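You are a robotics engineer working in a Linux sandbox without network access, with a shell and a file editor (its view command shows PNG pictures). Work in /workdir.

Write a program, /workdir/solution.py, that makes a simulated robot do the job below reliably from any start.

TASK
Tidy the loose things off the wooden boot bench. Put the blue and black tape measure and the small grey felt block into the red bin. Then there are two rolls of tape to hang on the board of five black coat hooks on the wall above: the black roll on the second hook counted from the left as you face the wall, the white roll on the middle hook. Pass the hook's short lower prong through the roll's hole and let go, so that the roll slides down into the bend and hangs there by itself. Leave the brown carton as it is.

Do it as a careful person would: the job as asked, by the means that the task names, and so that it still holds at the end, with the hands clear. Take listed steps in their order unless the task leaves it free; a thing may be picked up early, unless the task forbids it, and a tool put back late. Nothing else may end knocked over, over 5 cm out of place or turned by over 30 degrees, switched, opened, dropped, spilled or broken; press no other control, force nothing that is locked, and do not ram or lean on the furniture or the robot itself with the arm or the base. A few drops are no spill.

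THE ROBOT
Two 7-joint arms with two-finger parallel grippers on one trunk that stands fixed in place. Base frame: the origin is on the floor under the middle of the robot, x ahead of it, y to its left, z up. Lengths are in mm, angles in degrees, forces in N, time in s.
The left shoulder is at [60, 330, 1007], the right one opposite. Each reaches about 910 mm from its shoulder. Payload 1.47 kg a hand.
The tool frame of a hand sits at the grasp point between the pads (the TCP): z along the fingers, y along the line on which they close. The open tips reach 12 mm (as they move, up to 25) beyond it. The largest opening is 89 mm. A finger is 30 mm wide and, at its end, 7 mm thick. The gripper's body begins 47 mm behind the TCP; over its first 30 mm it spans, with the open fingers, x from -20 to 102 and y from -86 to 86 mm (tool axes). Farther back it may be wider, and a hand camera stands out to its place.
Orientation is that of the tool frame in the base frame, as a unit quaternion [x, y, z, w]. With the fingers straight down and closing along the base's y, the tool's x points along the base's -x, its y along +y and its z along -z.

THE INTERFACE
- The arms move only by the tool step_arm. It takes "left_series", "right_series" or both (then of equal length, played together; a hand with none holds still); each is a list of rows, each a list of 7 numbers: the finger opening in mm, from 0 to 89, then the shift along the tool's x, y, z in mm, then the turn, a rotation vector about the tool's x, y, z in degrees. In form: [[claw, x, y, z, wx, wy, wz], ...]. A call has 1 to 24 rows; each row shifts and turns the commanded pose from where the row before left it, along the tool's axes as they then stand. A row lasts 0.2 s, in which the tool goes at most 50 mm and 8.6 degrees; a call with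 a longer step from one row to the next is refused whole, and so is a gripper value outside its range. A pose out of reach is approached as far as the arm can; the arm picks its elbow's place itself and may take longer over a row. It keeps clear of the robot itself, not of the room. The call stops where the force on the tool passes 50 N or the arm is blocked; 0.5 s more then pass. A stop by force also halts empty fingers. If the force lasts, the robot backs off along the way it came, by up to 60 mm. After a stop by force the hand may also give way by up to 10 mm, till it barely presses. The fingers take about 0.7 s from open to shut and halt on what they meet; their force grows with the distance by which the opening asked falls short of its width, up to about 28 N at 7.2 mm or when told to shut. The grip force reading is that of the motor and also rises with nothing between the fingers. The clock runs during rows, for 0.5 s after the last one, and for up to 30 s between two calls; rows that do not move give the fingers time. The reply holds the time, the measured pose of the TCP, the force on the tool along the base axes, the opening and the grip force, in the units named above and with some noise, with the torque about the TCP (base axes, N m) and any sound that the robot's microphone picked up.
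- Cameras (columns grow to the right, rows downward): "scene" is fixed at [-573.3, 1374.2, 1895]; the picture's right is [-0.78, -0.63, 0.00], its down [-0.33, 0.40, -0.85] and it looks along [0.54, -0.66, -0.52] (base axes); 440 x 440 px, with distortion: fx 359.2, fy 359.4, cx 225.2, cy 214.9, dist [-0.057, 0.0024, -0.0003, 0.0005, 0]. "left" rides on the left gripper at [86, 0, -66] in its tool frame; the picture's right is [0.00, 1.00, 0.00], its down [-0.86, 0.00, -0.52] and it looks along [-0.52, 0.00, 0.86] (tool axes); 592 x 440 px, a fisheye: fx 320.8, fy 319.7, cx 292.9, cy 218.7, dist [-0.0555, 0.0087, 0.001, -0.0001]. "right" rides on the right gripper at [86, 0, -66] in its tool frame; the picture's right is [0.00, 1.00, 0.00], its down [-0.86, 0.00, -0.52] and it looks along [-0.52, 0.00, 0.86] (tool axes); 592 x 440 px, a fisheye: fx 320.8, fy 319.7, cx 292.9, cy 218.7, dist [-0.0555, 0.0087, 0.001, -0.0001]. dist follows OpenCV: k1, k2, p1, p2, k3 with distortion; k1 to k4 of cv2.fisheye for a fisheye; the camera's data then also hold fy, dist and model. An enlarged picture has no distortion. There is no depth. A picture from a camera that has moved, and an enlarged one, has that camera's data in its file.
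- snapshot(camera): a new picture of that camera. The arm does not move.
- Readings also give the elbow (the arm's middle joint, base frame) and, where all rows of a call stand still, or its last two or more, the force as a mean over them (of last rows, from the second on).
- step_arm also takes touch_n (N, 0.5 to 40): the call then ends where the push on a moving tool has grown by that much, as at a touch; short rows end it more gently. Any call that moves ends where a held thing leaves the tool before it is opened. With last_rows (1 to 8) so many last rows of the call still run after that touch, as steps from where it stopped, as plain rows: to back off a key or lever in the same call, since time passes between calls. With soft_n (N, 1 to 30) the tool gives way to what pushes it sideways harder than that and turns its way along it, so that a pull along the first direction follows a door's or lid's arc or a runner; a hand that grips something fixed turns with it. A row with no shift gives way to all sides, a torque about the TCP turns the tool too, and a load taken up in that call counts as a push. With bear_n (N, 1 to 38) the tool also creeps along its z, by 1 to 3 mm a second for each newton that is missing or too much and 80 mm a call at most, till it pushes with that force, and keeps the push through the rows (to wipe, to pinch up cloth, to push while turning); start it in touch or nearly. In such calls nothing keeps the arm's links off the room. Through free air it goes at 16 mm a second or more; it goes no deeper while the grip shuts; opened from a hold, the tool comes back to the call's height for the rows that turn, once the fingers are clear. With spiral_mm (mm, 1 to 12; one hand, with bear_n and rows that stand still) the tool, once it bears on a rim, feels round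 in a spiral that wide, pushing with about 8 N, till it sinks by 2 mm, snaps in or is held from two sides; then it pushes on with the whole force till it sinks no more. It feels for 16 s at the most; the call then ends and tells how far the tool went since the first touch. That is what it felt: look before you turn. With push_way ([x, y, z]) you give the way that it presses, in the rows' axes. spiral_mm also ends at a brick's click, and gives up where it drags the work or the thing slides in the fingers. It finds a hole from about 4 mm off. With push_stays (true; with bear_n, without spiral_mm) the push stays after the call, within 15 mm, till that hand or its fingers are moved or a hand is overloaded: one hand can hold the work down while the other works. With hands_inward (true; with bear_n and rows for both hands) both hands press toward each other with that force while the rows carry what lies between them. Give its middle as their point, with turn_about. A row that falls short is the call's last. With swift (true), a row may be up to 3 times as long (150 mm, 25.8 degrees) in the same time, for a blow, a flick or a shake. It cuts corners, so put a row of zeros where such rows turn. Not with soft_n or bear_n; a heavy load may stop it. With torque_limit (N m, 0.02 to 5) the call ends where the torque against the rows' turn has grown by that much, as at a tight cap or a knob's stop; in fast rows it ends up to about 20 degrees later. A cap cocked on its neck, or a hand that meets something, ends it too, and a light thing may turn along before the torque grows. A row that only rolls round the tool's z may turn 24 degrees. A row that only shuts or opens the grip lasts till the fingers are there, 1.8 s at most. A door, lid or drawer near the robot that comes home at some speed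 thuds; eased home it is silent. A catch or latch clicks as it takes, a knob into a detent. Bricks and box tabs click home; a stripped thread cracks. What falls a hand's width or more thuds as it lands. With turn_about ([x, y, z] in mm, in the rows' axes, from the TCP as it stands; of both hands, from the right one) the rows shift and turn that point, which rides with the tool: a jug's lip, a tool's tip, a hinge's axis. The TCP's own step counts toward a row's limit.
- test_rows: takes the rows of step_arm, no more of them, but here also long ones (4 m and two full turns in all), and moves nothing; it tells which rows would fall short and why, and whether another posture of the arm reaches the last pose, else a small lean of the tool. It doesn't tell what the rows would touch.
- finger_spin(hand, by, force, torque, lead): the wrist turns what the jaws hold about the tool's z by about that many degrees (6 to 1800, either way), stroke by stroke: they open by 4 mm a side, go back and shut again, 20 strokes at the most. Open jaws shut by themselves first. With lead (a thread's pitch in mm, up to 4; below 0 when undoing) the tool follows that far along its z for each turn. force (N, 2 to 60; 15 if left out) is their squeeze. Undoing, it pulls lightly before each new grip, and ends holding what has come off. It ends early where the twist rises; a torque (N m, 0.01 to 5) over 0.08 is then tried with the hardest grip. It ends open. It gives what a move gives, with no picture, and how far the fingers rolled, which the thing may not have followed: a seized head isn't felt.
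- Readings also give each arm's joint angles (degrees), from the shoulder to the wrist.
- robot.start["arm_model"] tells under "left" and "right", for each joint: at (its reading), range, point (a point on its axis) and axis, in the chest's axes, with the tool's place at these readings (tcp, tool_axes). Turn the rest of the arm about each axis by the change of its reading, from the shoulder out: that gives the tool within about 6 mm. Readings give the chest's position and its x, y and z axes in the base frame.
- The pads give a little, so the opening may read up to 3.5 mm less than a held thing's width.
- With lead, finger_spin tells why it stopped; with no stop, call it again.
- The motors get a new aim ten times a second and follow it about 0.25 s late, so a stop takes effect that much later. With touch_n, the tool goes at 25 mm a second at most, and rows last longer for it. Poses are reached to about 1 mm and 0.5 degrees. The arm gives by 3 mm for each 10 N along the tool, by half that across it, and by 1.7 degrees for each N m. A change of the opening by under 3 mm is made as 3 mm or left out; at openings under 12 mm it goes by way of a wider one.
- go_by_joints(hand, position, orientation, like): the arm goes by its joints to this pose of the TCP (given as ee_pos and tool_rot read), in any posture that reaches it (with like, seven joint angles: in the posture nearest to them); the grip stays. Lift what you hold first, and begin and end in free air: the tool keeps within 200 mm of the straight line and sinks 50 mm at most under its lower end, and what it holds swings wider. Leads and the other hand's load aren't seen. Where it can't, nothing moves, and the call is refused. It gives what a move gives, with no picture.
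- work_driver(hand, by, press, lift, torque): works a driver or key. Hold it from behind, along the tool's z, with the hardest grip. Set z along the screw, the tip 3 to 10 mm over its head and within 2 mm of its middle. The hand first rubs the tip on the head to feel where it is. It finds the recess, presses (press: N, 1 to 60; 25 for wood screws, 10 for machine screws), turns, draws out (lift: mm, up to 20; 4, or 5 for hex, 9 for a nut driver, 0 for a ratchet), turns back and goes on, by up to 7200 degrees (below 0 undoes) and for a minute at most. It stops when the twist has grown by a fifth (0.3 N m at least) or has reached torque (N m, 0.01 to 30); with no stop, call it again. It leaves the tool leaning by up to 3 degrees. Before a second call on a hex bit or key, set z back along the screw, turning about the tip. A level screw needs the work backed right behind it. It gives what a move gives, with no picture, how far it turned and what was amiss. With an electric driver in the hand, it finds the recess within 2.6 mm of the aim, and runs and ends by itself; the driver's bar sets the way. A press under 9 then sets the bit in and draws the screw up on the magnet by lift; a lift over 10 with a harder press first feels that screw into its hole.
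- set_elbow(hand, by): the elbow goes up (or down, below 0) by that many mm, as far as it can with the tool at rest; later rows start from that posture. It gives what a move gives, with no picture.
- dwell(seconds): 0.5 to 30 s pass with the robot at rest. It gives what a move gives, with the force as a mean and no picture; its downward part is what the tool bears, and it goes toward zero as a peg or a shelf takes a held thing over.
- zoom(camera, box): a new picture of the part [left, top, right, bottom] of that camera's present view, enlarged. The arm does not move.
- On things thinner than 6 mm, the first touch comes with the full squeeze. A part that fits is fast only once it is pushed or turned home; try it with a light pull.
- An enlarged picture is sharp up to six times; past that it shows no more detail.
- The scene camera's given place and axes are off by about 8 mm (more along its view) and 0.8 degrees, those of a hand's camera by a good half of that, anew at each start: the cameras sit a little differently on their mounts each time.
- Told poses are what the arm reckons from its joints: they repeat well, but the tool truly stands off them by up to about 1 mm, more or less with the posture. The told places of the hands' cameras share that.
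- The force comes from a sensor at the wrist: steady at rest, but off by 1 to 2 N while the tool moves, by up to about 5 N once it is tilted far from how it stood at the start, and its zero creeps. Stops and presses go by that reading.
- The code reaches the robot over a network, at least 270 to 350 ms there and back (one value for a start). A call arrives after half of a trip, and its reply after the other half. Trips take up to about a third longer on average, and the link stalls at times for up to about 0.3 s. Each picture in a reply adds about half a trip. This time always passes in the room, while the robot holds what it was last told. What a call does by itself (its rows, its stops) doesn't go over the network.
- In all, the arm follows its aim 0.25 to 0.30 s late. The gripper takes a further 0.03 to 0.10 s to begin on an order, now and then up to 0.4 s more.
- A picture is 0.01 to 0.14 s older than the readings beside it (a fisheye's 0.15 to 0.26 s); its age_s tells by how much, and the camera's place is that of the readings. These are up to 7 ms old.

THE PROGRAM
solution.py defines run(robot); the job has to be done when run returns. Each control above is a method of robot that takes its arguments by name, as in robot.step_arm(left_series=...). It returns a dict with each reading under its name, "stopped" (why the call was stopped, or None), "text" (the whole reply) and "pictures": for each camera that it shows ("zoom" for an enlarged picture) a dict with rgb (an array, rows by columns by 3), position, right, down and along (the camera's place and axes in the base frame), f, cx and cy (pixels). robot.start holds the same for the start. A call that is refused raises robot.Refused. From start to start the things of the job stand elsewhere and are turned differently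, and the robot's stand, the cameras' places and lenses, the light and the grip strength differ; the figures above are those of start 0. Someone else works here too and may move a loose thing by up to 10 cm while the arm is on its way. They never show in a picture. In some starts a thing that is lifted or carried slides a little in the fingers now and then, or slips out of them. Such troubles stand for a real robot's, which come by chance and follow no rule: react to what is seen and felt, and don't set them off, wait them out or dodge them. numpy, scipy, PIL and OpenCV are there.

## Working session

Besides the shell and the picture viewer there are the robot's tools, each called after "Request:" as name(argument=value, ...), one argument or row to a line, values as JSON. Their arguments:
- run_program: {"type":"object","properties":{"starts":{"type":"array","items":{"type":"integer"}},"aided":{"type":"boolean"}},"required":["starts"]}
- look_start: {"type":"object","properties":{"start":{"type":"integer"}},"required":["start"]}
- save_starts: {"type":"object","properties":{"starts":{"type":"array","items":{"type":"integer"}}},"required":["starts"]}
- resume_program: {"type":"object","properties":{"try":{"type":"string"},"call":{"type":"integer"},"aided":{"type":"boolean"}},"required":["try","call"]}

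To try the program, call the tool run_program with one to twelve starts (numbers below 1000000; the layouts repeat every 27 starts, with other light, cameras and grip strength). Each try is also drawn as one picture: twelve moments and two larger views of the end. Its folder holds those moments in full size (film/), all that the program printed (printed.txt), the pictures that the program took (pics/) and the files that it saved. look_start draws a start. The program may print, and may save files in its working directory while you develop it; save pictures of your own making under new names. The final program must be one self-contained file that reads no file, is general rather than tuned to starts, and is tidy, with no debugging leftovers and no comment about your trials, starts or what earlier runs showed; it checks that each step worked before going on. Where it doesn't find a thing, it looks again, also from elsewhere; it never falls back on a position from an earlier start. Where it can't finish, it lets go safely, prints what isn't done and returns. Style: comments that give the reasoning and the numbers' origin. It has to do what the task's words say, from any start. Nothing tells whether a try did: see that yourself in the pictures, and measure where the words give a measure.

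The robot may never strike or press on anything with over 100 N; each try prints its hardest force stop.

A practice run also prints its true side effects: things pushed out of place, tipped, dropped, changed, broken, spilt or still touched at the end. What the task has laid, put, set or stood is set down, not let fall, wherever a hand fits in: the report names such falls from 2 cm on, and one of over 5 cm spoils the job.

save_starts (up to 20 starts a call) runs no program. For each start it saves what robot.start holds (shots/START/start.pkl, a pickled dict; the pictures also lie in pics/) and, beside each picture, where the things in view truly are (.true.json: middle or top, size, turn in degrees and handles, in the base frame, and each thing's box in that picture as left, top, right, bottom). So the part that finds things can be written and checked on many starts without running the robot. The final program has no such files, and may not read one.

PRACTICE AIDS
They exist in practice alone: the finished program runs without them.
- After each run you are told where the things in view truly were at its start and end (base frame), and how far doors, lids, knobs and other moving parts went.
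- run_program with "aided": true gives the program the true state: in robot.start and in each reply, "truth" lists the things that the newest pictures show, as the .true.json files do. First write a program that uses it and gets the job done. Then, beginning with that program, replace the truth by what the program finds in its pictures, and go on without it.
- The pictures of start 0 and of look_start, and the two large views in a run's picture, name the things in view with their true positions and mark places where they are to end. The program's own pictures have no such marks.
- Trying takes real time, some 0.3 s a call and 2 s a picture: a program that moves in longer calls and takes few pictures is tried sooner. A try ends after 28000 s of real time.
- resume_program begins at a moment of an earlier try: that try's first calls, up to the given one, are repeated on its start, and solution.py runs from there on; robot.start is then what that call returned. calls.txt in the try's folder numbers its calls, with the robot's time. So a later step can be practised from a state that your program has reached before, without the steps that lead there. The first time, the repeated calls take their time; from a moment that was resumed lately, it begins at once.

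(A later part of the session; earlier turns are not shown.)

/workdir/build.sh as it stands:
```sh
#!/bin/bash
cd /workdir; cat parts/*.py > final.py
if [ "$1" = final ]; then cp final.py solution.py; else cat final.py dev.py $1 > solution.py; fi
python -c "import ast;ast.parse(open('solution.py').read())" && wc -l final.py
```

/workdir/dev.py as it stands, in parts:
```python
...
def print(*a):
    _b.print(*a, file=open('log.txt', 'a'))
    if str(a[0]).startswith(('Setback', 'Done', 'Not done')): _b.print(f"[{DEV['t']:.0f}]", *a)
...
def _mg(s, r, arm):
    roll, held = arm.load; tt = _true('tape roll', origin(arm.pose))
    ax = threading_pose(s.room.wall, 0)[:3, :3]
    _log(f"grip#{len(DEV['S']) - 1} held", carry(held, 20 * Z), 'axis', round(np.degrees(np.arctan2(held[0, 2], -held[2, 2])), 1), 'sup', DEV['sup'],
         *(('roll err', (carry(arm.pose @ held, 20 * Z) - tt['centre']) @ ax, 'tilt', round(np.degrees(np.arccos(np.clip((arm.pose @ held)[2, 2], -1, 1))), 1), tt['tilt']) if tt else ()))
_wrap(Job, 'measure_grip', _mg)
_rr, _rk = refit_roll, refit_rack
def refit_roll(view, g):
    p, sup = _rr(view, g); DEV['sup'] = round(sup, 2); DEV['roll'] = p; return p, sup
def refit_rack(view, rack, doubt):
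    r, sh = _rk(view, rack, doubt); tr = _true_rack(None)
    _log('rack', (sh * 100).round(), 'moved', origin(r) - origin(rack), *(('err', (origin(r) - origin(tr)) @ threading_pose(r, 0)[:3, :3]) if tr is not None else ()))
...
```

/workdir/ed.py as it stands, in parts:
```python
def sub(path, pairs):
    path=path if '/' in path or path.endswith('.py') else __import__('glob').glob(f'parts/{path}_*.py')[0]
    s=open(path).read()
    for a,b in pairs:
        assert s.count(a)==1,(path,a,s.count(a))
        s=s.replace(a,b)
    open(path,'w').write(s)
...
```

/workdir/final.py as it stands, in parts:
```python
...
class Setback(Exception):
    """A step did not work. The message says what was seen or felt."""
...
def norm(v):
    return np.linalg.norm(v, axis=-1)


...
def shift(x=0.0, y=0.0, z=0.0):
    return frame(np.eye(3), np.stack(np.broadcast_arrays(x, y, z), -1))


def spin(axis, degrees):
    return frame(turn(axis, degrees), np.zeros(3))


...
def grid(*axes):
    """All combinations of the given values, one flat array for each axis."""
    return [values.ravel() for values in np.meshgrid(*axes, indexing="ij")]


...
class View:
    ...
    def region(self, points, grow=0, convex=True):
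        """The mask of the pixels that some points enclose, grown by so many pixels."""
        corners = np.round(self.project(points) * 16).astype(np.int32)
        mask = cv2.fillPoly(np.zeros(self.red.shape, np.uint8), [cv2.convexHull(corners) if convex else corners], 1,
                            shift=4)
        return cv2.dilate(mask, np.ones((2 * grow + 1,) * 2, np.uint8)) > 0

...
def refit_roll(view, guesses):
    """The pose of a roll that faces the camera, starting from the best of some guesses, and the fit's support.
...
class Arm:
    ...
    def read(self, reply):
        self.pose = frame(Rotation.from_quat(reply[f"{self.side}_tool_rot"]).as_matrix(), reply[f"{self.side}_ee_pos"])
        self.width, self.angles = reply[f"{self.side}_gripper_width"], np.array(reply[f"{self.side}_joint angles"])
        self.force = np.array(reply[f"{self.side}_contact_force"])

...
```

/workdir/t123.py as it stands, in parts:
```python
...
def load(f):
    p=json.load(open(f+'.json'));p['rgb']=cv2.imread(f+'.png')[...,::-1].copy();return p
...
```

View /workdir/v123b.png

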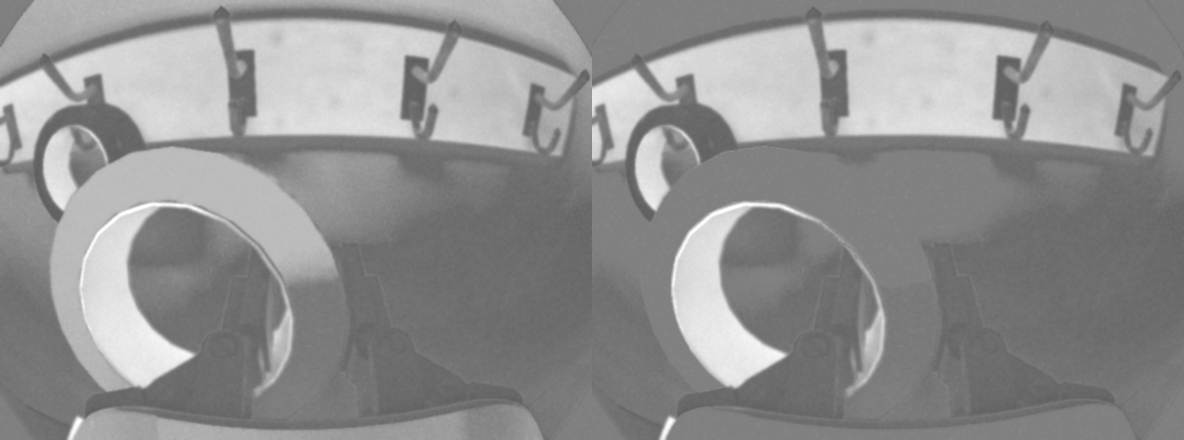

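```bash
cd /workdir && cp final.py final_029.py && cat ed.py && grep -n "rgb / cast" parts/*.py && grep -n "def measure_grip" -A 12 parts/*.py && cat tu.py | head -50
```

```text
def sub(path, pairs):
    path=path if '/' in path or path.endswith('.py') else __import__('glob').glob(f'parts/{path}_*.py')[0]
    s=open(path).read()
    for a,b in pairs:
        assert s.count(a)==1,(path,a,s.count(a))
        s=s.replace(a,b)
    open(path,'w').write(s)
def between(path,a,b,new):
    path=path if '/' in path or path.endswith('.py') else __import__('glob').glob(f'parts/{path}_*.py')[0]
    s=open(path).read();i=s.index(a);j=s.index(b,i) if b else len(s)
    open(path,'w').write(s[:i]+new+s[j:])
parts/c_vision.py:17:        self.red, self.green, self.blue = np.moveaxis(rgb / cast.astype(np.float32), -1, 0)
parts/i_job.py:276:    def measure_grip(self, arm):
parts/i_job.py-277-        """Take a picture and find in it how the roll sits in the fingers: it can pivot there, and slide out."""
parts/i_job.py-278-        (roll, held), view = arm.load, arm.view()
parts/i_job.py-279-        pivot, slide = grid(np.arange(-45, 46, 3), np.arange(-24, 25, 2))
parts/i_job.py-280-        pose, support = refit_roll(view, arm.pose @ spin(Y, pivot) @ held @ shift(z=slide))
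parts/i_job.py-281-        if support < 0.3:
parts/i_job.py-282-            raise Setback(f"the {roll.name} could not be made out in the fingers")
parts/i_job.py-283-        arm.load = roll, inverse(arm.pose) @ pose
parts/i_job.py-284-        for ring in (pose, *(other.pose for other in self.hung)):
parts/i_job.py-285-            view.hidden |= view.region(carry(ring, ROLL.hull), 4)
parts/i_job.py-286-        return view
parts/i_job.py-287-
parts/i_job.py-288-    def aim(self, arm, number):
# replay Job.update on saved views; report small things
import pickle,sys,glob
exec(open('final.py').read())
np.set_printoptions(precision=1,suppress=True,linewidth=200)
N={'tape measure':'tape measure','felt block':'felt block','black roll':'tape roll','white roll':'tape roll'}
def TR(s,t):
    c=[x for x in s['truth'] if x['name']==N[t.name] and x['centre'][2]<600]
    if 'roll' in t.name: k=s['known'][t.name];k=t.pose if k is None else k;c=[] if k is None else sorted([x for x in c if norm(x['centre']-origin(k))<105],key=lambda x:norm(x['centre']-origin(k)))
    return c
def mk(s):
    v=View(s['p'],s['mount'],s['cast'])
    for part in [PALM,*finger_parts(s['w'])]: v.hidden|=v.region(carry(s['tool'],part),3)
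    return v
class R: start=None
Arm.__init__=lambda s,*a:None
E={};miss=0;fresh='-f' in sys.argv
for r in [a for a in sys.argv[1:] if a[0]!='-']:
  for f in sorted(glob.glob(f'runs/{r}*/S.pkl')):
    S=pickle.load(open(f,'rb'));last=[]
    for k,s in enumerate(S):
        if s['wall'] is None or origin(s['tool'])[2]>900 or s['load'] or not s['truth']: continue
        if last and np.allclose(s['tool'],last[-1],atol=4): continue
        last.append(s['tool'])
        j=Job(R);j.room.wall=s['wall'];j.room.benched=(STRIPS>-1e9)&False
        for t in j.room.things:
            t.pose=s['known'][t.name];t.shape=t.shapes[0]
            if t.pose is not None and origin(t.pose)[2]>600: j.hung.append(t)
            if t.name in N and 'roll' not in t.name:
                c=TR(s,t)
                if fresh or t.pose is None or not c or norm(origin(t.pose)[:2]-c[0]['centre'][:2])>110: t.pose=None
        v=mk(s);hid=v.hidden.copy()
        try: seen=j.update(v)
        except Setback: continue
        o=''
        for t in (j.measure,j.block,j.black,j.white):
            c=TR(s,t)
            if t not in seen:
                if c:
                    p=np.array(c[0]['centre']);px=v.project(p).astype(int)
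                    if norm(p-v.eye)<420 and 30<px[0]<560 and 30<px[1]<410 and not hid[px[1],px[0]] and unit(v.eye-p)[2]>.8: o+=f" MISSED {t.name} d{norm(p-v.eye):.0f} tilt{c[0]['tilt']}";miss+=1
                continue
            if not c: o+=f' GHOST {t.name} {t.seen_from:.0f}';continue
            tt=c[0];p=t.pose;e=origin(p)[:2]-tt['centre'][:2];d=norm(origin(p)-v.eye)
            dy=(np.degrees(np.arctan2(p[1,0],p[0,0]))-tt['yaw']+90)%180-90 if tt['tilt']<10 and t.shape is not ROLL else 0
            if d<330: E.setdefault(t.name,[]).append((norm(e),abs(dy)))
            if norm(e)>(4 if d<330 else 15) or d<330 and (abs(dy)>5 or (t.shape is not t.shapes[0])!=(tt['tilt']>10)): o+=f" {t.name}{'' if t.shape is t.shapes[0] else '(fallen)'} {e} {dy:.0f} d{d:.0f}/{t.seen_from:.0f} tilt{tt['tilt']}"
        if o: print(f.split('/')[1],k,o,flush=True)
for n,e in E.items(): print(n,len(e),np.median(e,0),np.max(e,0))
```

```bash
cd /workdir && python - <<'EOF'
from ed import *
sub('c',[("""        self.red, self.green, self.blue = np.moveaxis(rgb / cast.astype(np.float32), -1, 0)
""","""        # Overexposed white has no cast to take out, so all three colours are capped alike, lest it turn coloured.
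        rgb = np.minimum(rgb / cast, 255 / cast.max()).astype(np.float32)
        self.red, self.green, self.blue = np.moveaxis(rgb, -1, 0)
""")])
sub('i',[("""        (roll, held), view = arm.load, arm.view()
        pivot, slide = grid(np.arange(-45, 46, 3), np.arange(-24, 25, 2))
        pose, support = refit_roll(view, arm.pose @ spin(Y, pivot) @ held @ shift(z=slide))
        if support < 0.3:
            raise Setback(f"the {roll.name} could not be made out in the fingers")
""","""        roll, held = arm.load
        pivot, slide = grid(np.arange(-45, 46, 3), np.arange(-24, 25, 2))
        for _ in range(3):  # the next picture may be better exposed
            view = arm.view()
            pose, support = refit_roll(view, arm.pose @ spin(Y, pivot) @ held @ shift(z=slide))
            if support > 0.3:
                break
        else:
            raise Setback(f"the {roll.name} could not be made out in the fingers")
""")])
EOF
./build.sh final
cat > tcmp.py <<'EOF'
# compare roll and rack fits of two versions on saved views
import pickle,glob,sys,numpy as np
A={};B={}
exec(open('final_029.py').read(),A);exec(open('final.py').read(),B)
np.set_printoptions(precision=2,suppress=True,linewidth=200)
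R=[];K=[]
for f in sorted(glob.glob('runs/02[5-8]*/S.pkl')):
    for k,s in enumerate(pickle.load(open(f,'rb'))):
        if not s['load'] or 'roll' not in s['load'][0] or s['tool'][2,3]<1200: continue
        r=[]
        for M in (A,B):
            v=M['View'](s['p'],s['mount'],s['cast'])
            for part in [M['PALM'],*M['finger_parts'](s['w'])]: v.hidden|=v.region(M['carry'](s['tool'],part),3)
            pivot,slide=M['grid'](np.arange(-45,46,3),np.arange(-24,25,2))
            p,sup=M['refit_roll'](v,s['tool']@M['spin'](M['Y'],pivot)@s['load'][1]@M['shift'](z=slide))
            v.hidden|=v.region(M['carry'](p,M['ROLL'].hull),4)
            rk,sh=M['refit_rack'](v,s['rack'],4)
            r.append((p,sup,rk,sh.sum()))
        top=np.array([47.,0,20])
        d=np.linalg.norm(A['carry'](r[0][0],top)-A['carry'](r[1][0],top));dr=np.linalg.norm(r[0][2][:3,3]-r[1][2][:3,3])
        R.append((r[0][1],r[1][1],d,dr,'white' in s['load'][0]))
        if d>0.6 or dr>0.3 or min(r[0][1],r[1][1])<0.42: print(f.split('/')[1],k,s['load'][0],'cast',s['cast'],'sat',(s['p']['rgb'].max(-1)>250).mean().round(2),np.array(R[-1]))
R=np.array(R);print(len(R),'min',R.min(0),'med',np.median(R,0),'max',R.max(0))
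EOF
python tcmp.py
```

```text
1651 final.py
221 min [0.55 0.55 0.   0.   0.  ] med [0.62 0.62 0.   0.   1.  ] max [0.67 0.66 0.48 0.05 1.  ]
```

```bash
cd /workdir && (python tu.py 026 > tu_new.txt 2>&1 &  sed 's/final.py/final_029.py/' tu.py > tu_old.py; python tu_old.py 026 > tu_old.txt 2>&1; wait); diff tu_old.txt tu_new.txt; cat tu_new.txt; awk 'length>120' solution.py
```

```text
026_start0 5  felt block(fallen) [ -57.1 -315.7] -26 d391/1675 tilt0
026_start0 8  black roll [-8.3 12.8] 0 d635/6715 tilt0
026_start0 12  felt block [1.6 3.2] 0 d218/282 tilt180
026_start0 15  felt block [2.6 3.9] 0 d220/251 tilt180 white roll [-8.  17.5] 0 d715/5002 tilt0
026_start11 13  white roll [ 1.3 -4.2] 0 d312/487 tilt0
026_start16 2  tape measure [ 4.2 -1.9] -1 d217/463 tilt1
026_start16 15  MISSED felt block d198 tilt0
026_start23 5  tape measure [ 1.6 -4.9] -15 d224/369 tilt1
026_start23 9  tape measure [2.4 0.1] -5 d209/524 tilt1
026_start26 9  felt block [-8.9  3.4] 2 d235/371 tilt0
026_start3 8  tape measure [2.6 5.3] -2 d235/403 tilt1
tape measure 25 [1.7 0.8] [ 5.9 15.4]
felt block 26 [1.1 0.2] [9.6 2. ]
black roll 10 [1.5 0. ] [3.3 0. ]
white roll 23 [1.5 0. ] [4.3 0. ]
```

Request:
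run_program(
  starts=[1001,1003,1005,1007,1009,1011,1013,1014,1015,1017,1020,1022],
)

```text
start 1001: the program ran to its end; ended at 417 s after 219 calls; force stops 0; side effects: none; picture: runs/030_start1001/film.png
truly, at the start (base frame, mm): tape measure middle [500.0, -44.0, 493.0], turned -3.0 degrees; parts bin middle [532.0, -429.0, 490.0], turned 72.0 degrees; felt block middle [506.0, -167.0, 477.0], turned -104.0 degrees; tape roll middle [590.0, 350.0, 480.0], turned -90.0 degrees; second coat hooks hook top [645.0, 340.0, 1568.0], turned -90.0 degrees; tape roll middle [590.0, 210.0, 480.0], turned -90.0 degrees; third coat hooks hook top [645.0, 200.0, 1568.0], turned -90.0 degrees
truly, at the end (base frame, mm): tape measure middle [579.0, -444.0, 497.0], turned -3.0 degrees; parts bin middle [532.0, -429.0, 490.0], turned 72.0 degrees; felt block middle [506.0, -421.0, 481.0], turned -108.0 degrees; tape roll middle [643.0, 340.0, 1498.0], turned -89.0 degrees; second coat hooks hook top [645.0, 340.0, 1568.0], turned -90.0 degrees; tape roll middle [644.0, 200.0, 1498.0], turned -90.0 degrees; third coat hooks hook top [645.0, 200.0, 1568.0], turned -90.0 degrees
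Setback: the tape measure slipped out of the fingers.
Done.

start 1003: the program ran to its end; ended at 357 s after 192 calls; force stops 0; side effects: none; picture: runs/030_start1003/film.png
truly, at the start (base frame, mm): tape measure middle [368.0, -155.0, 493.0], turned 113.0 degrees; parts bin middle [468.0, -409.0, 490.0], turned -62.0 degrees; felt block middle [372.0, 31.0, 477.0], turned -96.0 degrees; tape roll middle [540.0, 400.0, 480.0], turned -90.0 degrees; second coat hooks hook top [595.0, 390.0, 1568.0], turned -90.0 degrees; tape roll middle [540.0, 260.0, 480.0], turned -90.0 degrees; third coat hooks hook top [595.0, 250.0, 1568.0], turned -90.0 degrees
truly, at the end (base frame, mm): tape measure middle [425.0, -433.0, 497.0], turned 117.0 degrees; parts bin middle [468.0, -409.0, 490.0], turned -62.0 degrees; felt block middle [500.0, -394.0, 481.0], turned -122.0 degrees; tape roll middle [596.0, 390.0, 1498.0], turned -90.0 degrees; second coat hooks hook top [595.0, 390.0, 1568.0], turned -90.0 degrees; tape roll middle [595.0, 250.0, 1498.0], turned -90.0 degrees; third coat hooks hook top [595.0, 250.0, 1568.0], turned -90.0 degrees
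Done.

start 1005: the program ran to its end; ended at 356 s after 197 calls; force stops 0; side effects: none; picture: runs/030_start1005/film.png
truly, at the start (base frame, mm): tape measure middle [569.0, -140.0, 493.0], turned 77.0 degrees; parts bin middle [554.0, -419.0, 490.0], turned 111.0 degrees; felt block middle [573.0, 96.0, 477.0], turned -82.0 degrees; tape roll middle [590.0, 350.0, 480.0], turned -90.0 degrees; second coat hooks hook top [645.0, 340.0, 1568.0], turned -90.0 degrees; tape roll middle [590.0, 210.0, 480.0], turned -90.0 degrees; third coat hooks hook top [645.0, 200.0, 1568.0], turned -90.0 degrees
truly, at the end (base frame, mm): tape measure middle [505.0, -437.0, 497.0], turned 81.0 degrees; parts bin middle [554.0, -419.0, 490.0], turned 111.0 degrees; felt block middle [593.0, -421.0, 481.0], turned -83.0 degrees; tape roll middle [645.0, 341.0, 1498.0], turned -90.0 degrees; second coat hooks hook top [645.0, 340.0, 1568.0], turned -90.0 degrees; tape roll middle [646.0, 200.0, 1498.0], turned -90.0 degrees; third coat hooks hook top [645.0, 200.0, 1568.0], turned -90.0 degrees
Done.

start 1007: the program ran to its end; ended at 364 s after 208 calls; force stops 0; side effects: none; picture: runs/030_start1007/film.png
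truly, at the start (base frame, mm): tape measure middle [406.0, -22.0, 493.0], turned -68.0 degrees; parts bin middle [562.0, -342.0, 490.0], turned -38.0 degrees; felt block middle [566.0, 75.0, 477.0], turned -93.0 degrees; tape roll middle [590.0, 350.0, 480.0], turned -90.0 degrees; second coat hooks hook top [645.0, 340.0, 1568.0], turned -90.0 degrees; tape roll middle [590.0, 210.0, 480.0], turned -90.0 degrees; third coat hooks hook top [645.0, 200.0, 1568.0], turned -90.0 degrees
truly, at the end (base frame, mm): tape measure middle [532.0, -379.0, 497.0], turned -98.0 degrees; parts bin middle [562.0, -342.0, 490.0], turned -38.0 degrees; felt block middle [584.0, -315.0, 481.0], turned -113.0 degrees; tape roll middle [644.0, 340.0, 1498.0], turned -87.0 degrees; second coat hooks hook top [645.0, 340.0, 1568.0], turned -90.0 degrees; tape roll middle [645.0, 201.0, 1498.0], turned -90.0 degrees; third coat hooks hook top [645.0, 200.0, 1568.0], turned -90.0 degrees
Setback: the felt block slipped out of the fingers.
Done.

start 1009: the program ran to its end; ended at 422 s after 222 calls; force stops 0; side effects: none; picture: runs/030_start1009/film.png
truly, at the start (base frame, mm): tape measure middle [371.0, 73.0, 493.0], turned 4.0 degrees; parts bin middle [617.0, -106.0, 490.0], turned 177.0 degrees; felt block middle [538.0, 76.0, 477.0], turned 158.0 degrees; tape roll middle [590.0, 400.0, 480.0], turned -90.0 degrees; second coat hooks hook top [645.0, 390.0, 1568.0], turned -90.0 degrees; tape roll middle [590.0, 260.0, 480.0], turned -90.0 degrees; third coat hooks hook top [645.0, 250.0, 1568.0], turned -90.0 degrees
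truly, at the end (base frame, mm): tape measure middle [620.0, -69.0, 497.0], turned -4.0 degrees; parts bin middle [617.0, -106.0, 490.0], turned 177.0 degrees; felt block middle [600.0, -142.0, 481.0], turned 177.0 degrees; tape roll middle [646.0, 390.0, 1498.0], turned -90.0 degrees; second coat hooks hook top [645.0, 390.0, 1568.0], turned -90.0 degrees; tape roll middle [645.0, 250.0, 1498.0], turned -90.0 degrees; third coat hooks hook top [645.0, 250.0, 1568.0], turned -90.0 degrees
Done.

start 1011: the program ran to its end; ended at 467 s after 259 calls; force stops 0; side effects: none; picture: runs/030_start1011/film.png
truly, at the start (base frame, mm): tape measure middle [607.0, 320.0, 493.0], turned -75.0 degrees; parts bin middle [509.0, 65.0, 490.0], turned 35.0 degrees; felt block middle [390.0, 519.0, 477.0], turned 139.0 degrees; tape roll middle [134.0, 700.0, 480.0], turned -45.0 degrees; second coat hooks hook top [180.0, 732.0, 1568.0], turned -45.0 degrees; tape roll middle [233.0, 601.0, 480.0], turned -45.0 degrees; third coat hooks hook top [279.0, 633.0, 1568.0], turned -45.0 degrees
truly, at the end (base frame, mm): tape measure middle [534.0, 28.0, 497.0], turned -70.0 degrees; parts bin middle [510.0, 65.0, 490.0], turned 35.0 degrees; felt block middle [499.0, 102.0, 489.0], turned -10.0 degrees; tape roll middle [180.0, 732.0, 1498.0], turned -45.0 degrees; second coat hooks hook top [180.0, 732.0, 1568.0], turned -45.0 degrees; tape roll middle [279.0, 634.0, 1498.0], turned 40.0 degrees; third coat hooks hook top [279.0, 633.0, 1568.0], turned -45.0 degrees
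Setback: the tape measure slipped out of the fingers.
Setback: the felt block slipped out of the fingers.
Setback: the felt block slipped out of the fingers.
Done.

start 1013: the program ran to its end; ended at 347 s after 208 calls; force stops 0; side effects: none; picture: runs/030_start1013/film.png
truly, at the start (base frame, mm): tape measure middle [586.0, -117.0, 493.0], turned -154.0 degrees; parts bin middle [517.0, -292.0, 490.0], turned 3.0 degrees; felt block middle [455.0, 122.0, 477.0], turned 27.0 degrees; tape roll middle [640.0, 400.0, 480.0], turned -90.0 degrees; second coat hooks hook top [695.0, 390.0, 1568.0], turned -90.0 degrees; tape roll middle [640.0, 260.0, 480.0], turned -90.0 degrees; third coat hooks hook top [695.0, 250.0, 1568.0], turned -90.0 degrees
truly, at the end (base frame, mm): tape measure middle [520.0, -341.0, 497.0], turned -117.0 degrees; parts bin middle [517.0, -292.0, 490.0], turned 3.0 degrees; felt block middle [515.0, -252.0, 481.0], turned 62.0 degrees; tape roll middle [693.0, 391.0, 1498.0], turned -90.0 degrees; second coat hooks hook top [695.0, 390.0, 1568.0], turned -90.0 degrees; tape roll middle [695.0, 250.0, 1498.0], turned -90.0 degrees; third coat hooks hook top [695.0, 250.0, 1568.0], turned -90.0 degrees
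Done.

start 1014: the program ran to its end; ended at 350 s after 195 calls; force stops 0; side effects: none; picture: runs/030_start1014/film.png
truly, at the start (base frame, mm): tape measure middle [276.0, 444.0, 493.0], turned 140.0 degrees; parts bin middle [659.0, 160.0, 490.0], turned 158.0 degrees; felt block middle [443.0, 297.0, 477.0], turned 99.0 degrees; tape roll middle [170.0, 735.0, 480.0], turned -45.0 degrees; second coat hooks hook top [216.0, 767.0, 1568.0], turned -45.0 degrees; tape roll middle [269.0, 636.0, 480.0], turned -45.0 degrees; third coat hooks hook top [315.0, 668.0, 1568.0], turned -45.0 degrees
truly, at the end (base frame, mm): tape measure middle [643.0, 116.0, 497.0], turned 143.0 degrees; parts bin middle [659.0, 160.0, 490.0], turned 158.0 degrees; felt block middle [668.0, 182.0, 481.0], turned 83.0 degrees; tape roll middle [216.0, 768.0, 1498.0], turned -45.0 degrees; second coat hooks hook top [216.0, 767.0, 1568.0], turned -45.0 degrees; tape roll middle [313.0, 667.0, 1498.0], turned -64.0 degrees; third coat hooks hook top [315.0, 668.0, 1568.0], turned -45.0 degrees
Done.

start 1015: the program ran to its end; ended at 345 s after 194 calls; force stops 0; side effects: none; picture: runs/030_start1015/film.png
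truly, at the start (base frame, mm): tape measure middle [613.0, -96.0, 493.0], turned 179.0 degrees; parts bin middle [539.0, -315.0, 490.0], turned 175.0 degrees; felt block middle [508.0, 219.0, 477.0], turned -178.0 degrees; tape roll middle [540.0, 500.0, 480.0], turned -90.0 degrees; second coat hooks hook top [595.0, 490.0, 1568.0], turned -90.0 degrees; tape roll middle [540.0, 360.0, 480.0], turned -90.0 degrees; third coat hooks hook top [595.0, 350.0, 1568.0], turned -90.0 degrees
truly, at the end (base frame, mm): tape measure middle [534.0, -362.0, 497.0], turned 175.0 degrees; parts bin middle [539.0, -315.0, 490.0], turned 175.0 degrees; felt block middle [542.0, -291.0, 481.0], turned 174.0 degrees; tape roll middle [595.0, 490.0, 1498.0], turned -90.0 degrees; second coat hooks hook top [595.0, 490.0, 1568.0], turned -90.0 degrees; tape roll middle [594.0, 350.0, 1498.0], turned -91.0 degrees; third coat hooks hook top [595.0, 350.0, 1568.0], turned -90.0 degrees
Done.

start 1017: the program ran to its end; ended at 332 s after 197 calls; force stops 0; side effects: none; picture: runs/030_start1017/film.png
truly, at the start (base frame, mm): tape measure middle [533.0, -201.0, 493.0], turned 119.0 degrees; parts bin middle [529.0, -380.0, 490.0], turned 161.0 degrees; felt block middle [462.0, -53.0, 477.0], turned -158.0 degrees; tape roll middle [540.0, 300.0, 480.0], turned -90.0 degrees; second coat hooks hook top [595.0, 290.0, 1568.0], turned -90.0 degrees; tape roll middle [540.0, 160.0, 480.0], turned -90.0 degrees; third coat hooks hook top [595.0, 150.0, 1568.0], turned -90.0 degrees
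truly, at the end (base frame, mm): tape measure middle [512.0, -426.0, 497.0], turned 101.0 degrees; parts bin middle [529.0, -380.0, 490.0], turned 161.0 degrees; felt block middle [542.0, -345.0, 481.0], turned -139.0 degrees; tape roll middle [595.0, 290.0, 1498.0], turned -90.0 degrees; second coat hooks hook top [595.0, 290.0, 1568.0], turned -90.0 degrees; tape roll middle [596.0, 150.0, 1498.0], turned -90.0 degrees; third coat hooks hook top [595.0, 150.0, 1568.0], turned -90.0 degrees
Done.

start 1020: the program ran to its end; ended at 387 s after 217 calls; force stops 0; side effects: none; picture: runs/030_start1020/film.png
truly, at the start (base frame, mm): tape measure middle [372.0, -139.0, 493.0], turned 157.0 degrees; parts bin middle [419.0, -349.0, 490.0], turned 113.0 degrees; felt block middle [592.0, -132.0, 477.0], turned -120.0 degrees; tape roll middle [540.0, 300.0, 480.0], turned -90.0 degrees; second coat hooks hook top [595.0, 290.0, 1568.0], turned -90.0 degrees; tape roll middle [540.0, 160.0, 480.0], turned -90.0 degrees; third coat hooks hook top [595.0, 150.0, 1568.0], turned -90.0 degrees
truly, at the end (base frame, mm): tape measure middle [376.0, -369.0, 497.0], turned 173.0 degrees; parts bin middle [419.0, -349.0, 490.0], turned 113.0 degrees; felt block middle [441.0, -339.0, 481.0], turned 113.0 degrees; tape roll middle [594.0, 289.0, 1498.0], turned -90.0 degrees; second coat hooks hook top [595.0, 290.0, 1568.0], turned -90.0 degrees; tape roll middle [595.0, 150.0, 1498.0], turned -90.0 degrees; third coat hooks hook top [595.0, 150.0, 1568.0], turned -90.0 degrees
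Setback: the fingers shut to 0 mm on the felt block.
Done.

start 1022: the program ran to its end; ended at 406 s after 237 calls; force stops 0; side effects: none; picture: runs/030_start1022/film.png
truly, at the start (base frame, mm): tape measure middle [458.0, 56.0, 493.0], turned -69.0 degrees; parts bin middle [468.0, -299.0, 490.0], turned 72.0 degrees; felt block middle [396.0, 172.0, 477.0], turned -166.0 degrees; tape roll middle [590.0, 450.0, 480.0], turned -90.0 degrees; second coat hooks hook top [645.0, 440.0, 1568.0], turned -90.0 degrees; tape roll middle [590.0, 310.0, 480.0], turned -90.0 degrees; third coat hooks hook top [645.0, 300.0, 1568.0], turned -90.0 degrees
truly, at the end (base frame, mm): tape measure middle [515.0, -317.0, 497.0], turned -63.0 degrees; parts bin middle [468.0, -299.0, 490.0], turned 72.0 degrees; felt block middle [411.0, -302.0, 481.0], turned -114.0 degrees; tape roll middle [644.0, 440.0, 1498.0], turned -89.0 degrees; second coat hooks hook top [645.0, 440.0, 1568.0], turned -90.0 degrees; tape roll middle [645.0, 301.0, 1498.0], turned -90.0 degrees; third coat hooks hook top [645.0, 300.0, 1568.0], turned -90.0 degrees
Setback: the felt block slipped out of the fingers.
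Setback: the right arm was stopped on its way.
Setback: the felt block slipped out of the fingers.
Setback: the felt block slipped out of the fingers.
Done.
```

View /workdir/runs/030_start1022/film.png

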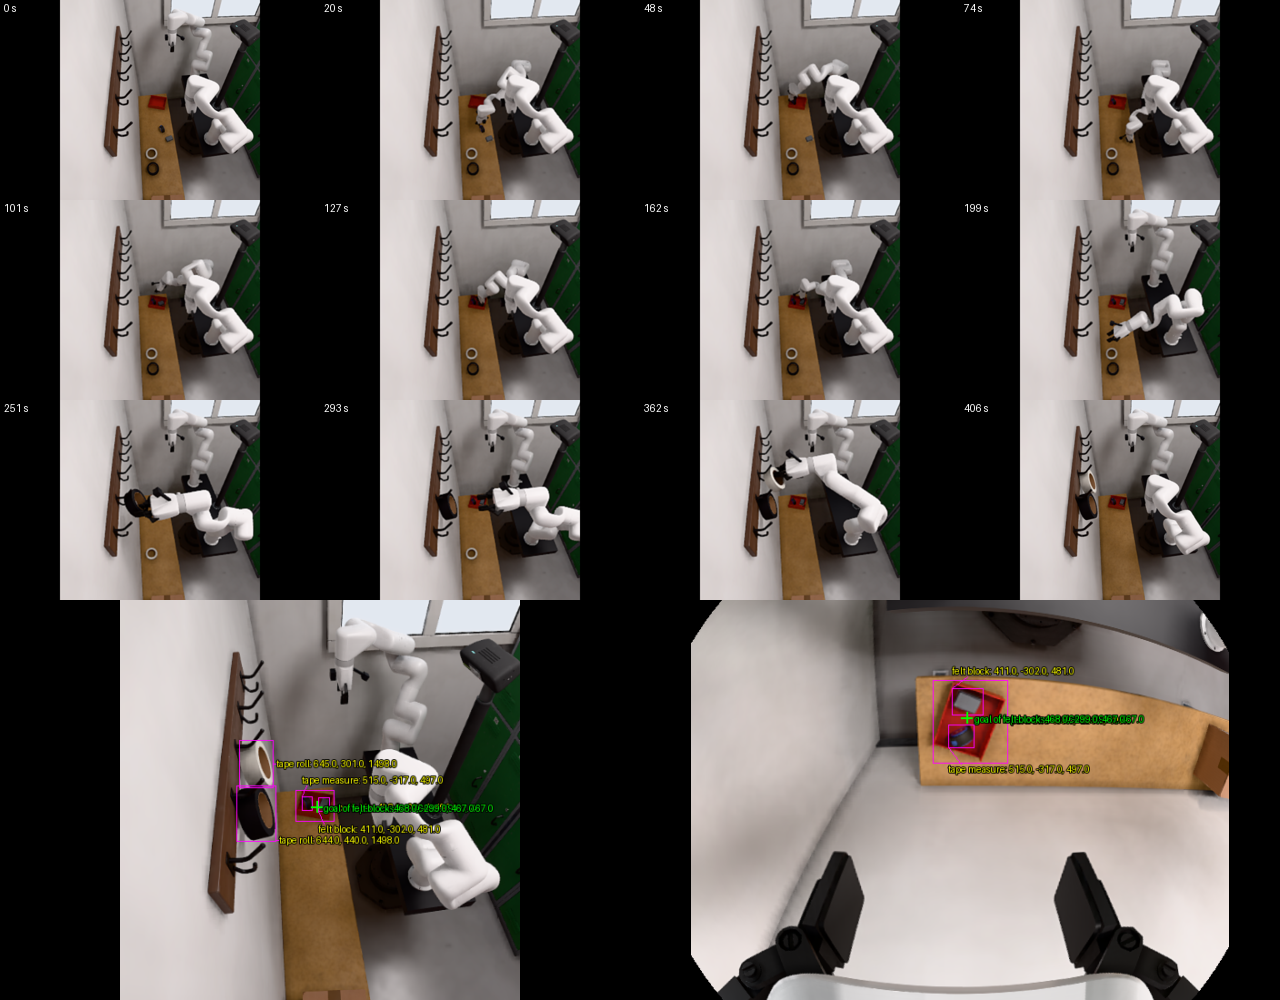

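View /workdir/runs/030_start1011/film.png

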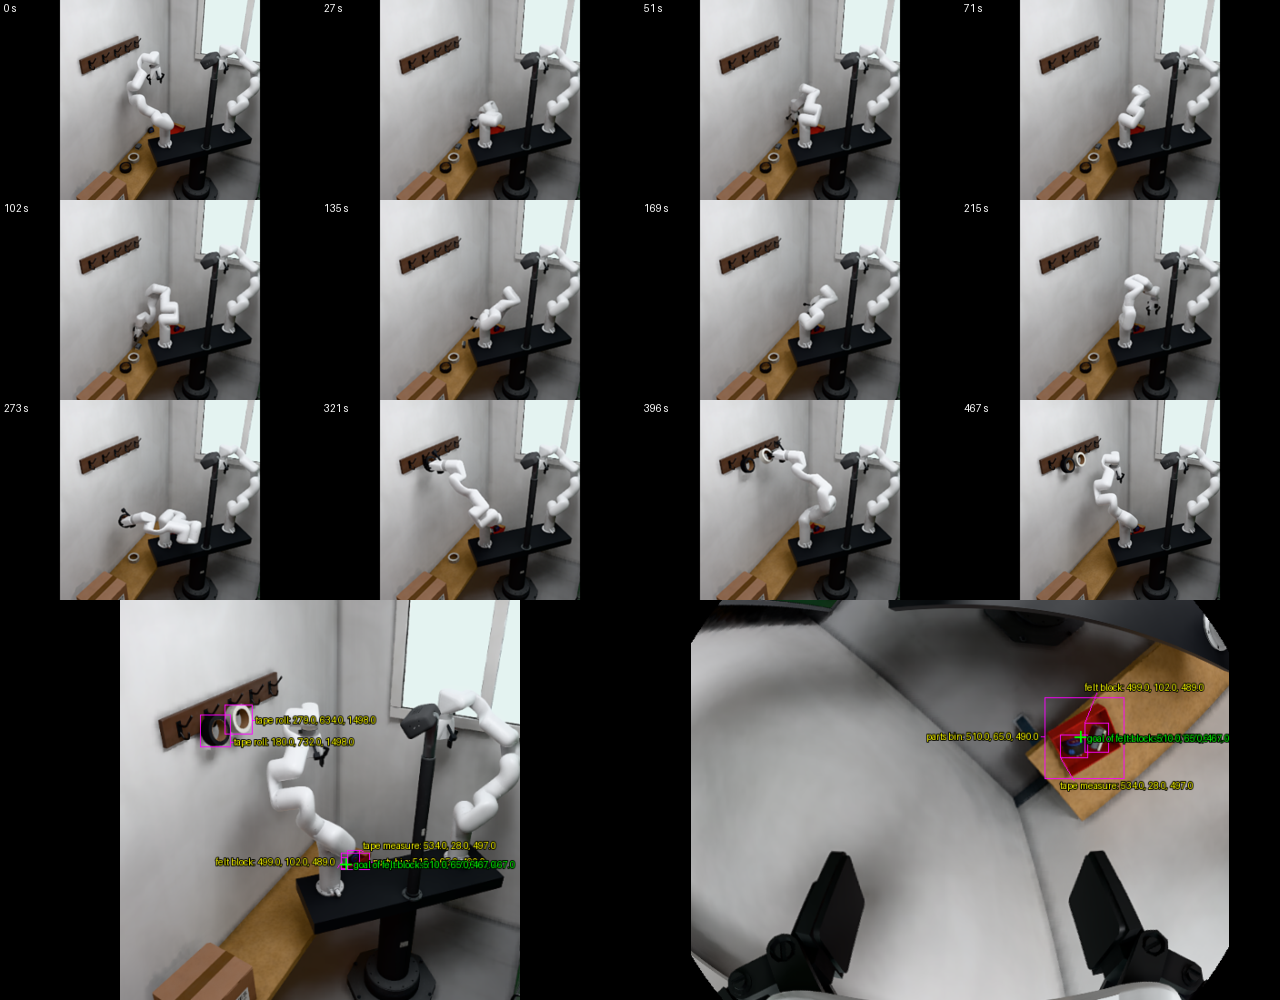

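```bash
cd /workdir && sed -n 1,95p runs/030_start1022/calls.txt | tr '\n' ';'; echo; ls runs/030_start1022/pics | grep png | tr '\n' ' '; echo; ls runs/030_start1011/pics | grep png | tr '\n' ' '
```

```text
1 3.6 s step_arm;2 9.1 s step_arm;3 14.1 s step_arm;4 15.4 s set_elbow;5 17.2 s step_arm;6 17.5 s snapshot;7 19.7 s step_arm;8 20.7 s step_arm;9 26.4 s step_arm;10 27.8 s step_arm;11 30.2 s step_arm;12 30.5 s snapshot;13 34.9 s step_arm;14 36.1 s set_elbow;15 37.2 s step_arm;16 37.5 s snapshot;17 38.9 s step_arm;18 42.4 s step_arm;19 45.5 s step_arm;20 46.8 s dwell;21 48.0 s step_arm;22 49.9 s step_arm;23 50.2 s snapshot;24 57.6 s step_arm;25 58.9 s set_elbow;26 60.0 s step_arm;27 61.4 s step_arm;28 61.7 s snapshot;29 66.2 s step_arm;30 67.2 s step_arm;31 68.3 s step_arm;32 73.9 s step_arm;33 75.8 s step_arm;34 78.3 s step_arm;35 78.6 s snapshot;36 83.3 s step_arm;37 84.7 s set_elbow;38 86.0 s step_arm;39 86.3 s snapshot;40 87.9 s step_arm;41 88.9 s step_arm;42 90.0 s step_arm;43 93.4 s step_arm;44 95.2 s step_arm;45 96.6 s dwell;46 97.8 s step_arm;47 99.2 s step_arm;48 101.2 s step_arm;49 102.4 s set_elbow;50 103.4 s step_arm;51 105.2 s step_arm;52 105.5 s snapshot;53 108.0 s step_arm;54 111.4 s step_arm;55 112.8 s set_elbow;56 116.3 s step_arm;57 117.3 s step_arm;58 117.6 s snapshot;59 119.7 s step_arm;60 120.8 s step_arm;61 121.8 s step_arm;62 127.2 s step_arm;63 129.2 s step_arm;64 131.6 s step_arm;65 131.9 s snapshot;66 133.0 s step_arm;67 134.3 s dwell;68 140.0 s step_arm;69 141.0 s step_arm;70 142.6 s step_arm;71 142.9 s snapshot;72 145.4 s step_arm;73 147.2 s step_arm;74 148.3 s set_elbow;75 149.3 s step_arm;76 149.7 s snapshot;77 152.0 s step_arm;78 157.5 s step_arm;79 159.4 s step_arm;80 161.5 s step_arm;81 162.8 s dwell;82 164.7 s step_arm;83 165.7 s step_arm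;84 167.4 s step_arm;85 167.7 s snapshot;86 173.4 s step_arm;87 175.0 s set_elbow;88 178.7 s step_arm;89 180.0 s set_elbow;90 181.1 s step_arm;91 182.1 s step_arm;92 187.8 s step_arm;93 189.0 s step_arm;94 190.1 s step_arm;95 190.4 s snapshot;
000_left.png 000_right.png 000_scene.png 008_right.png 016_right.png 021_right.png 030_right.png 036_right.png 045_right.png 050_right.png 066_right.png 074_right.png 082_right.png 090_right.png 095_right.png 106_right.png 118_left.png 125_left.png 138_left.png 140_left.png 185_left.png 191_left.png 206_left.png 217_left.png 221_left.png 263_left.png 269_left.png 
000_left.png 000_right.png 000_scene.png 008_left.png 015_left.png 024_left.png 031_left.png 038_left.png 044_left.png 054_left.png 059_left.png 068_left.png 079_left.png 085_left.png 092_left.png 102_left.png 106_left.png 116_left.png 126_left.png 133_left.png 146_left.png 160_left.png 164_left.png 214_left.png 220_left.png 228_left.png 239_left.png 243_left.png 245_left.png 289_left.png 295_left.png 
```

```bash
cd /workdir && cp final.py final_030.py && ./build.sh
```

```text
1651 final.py
```

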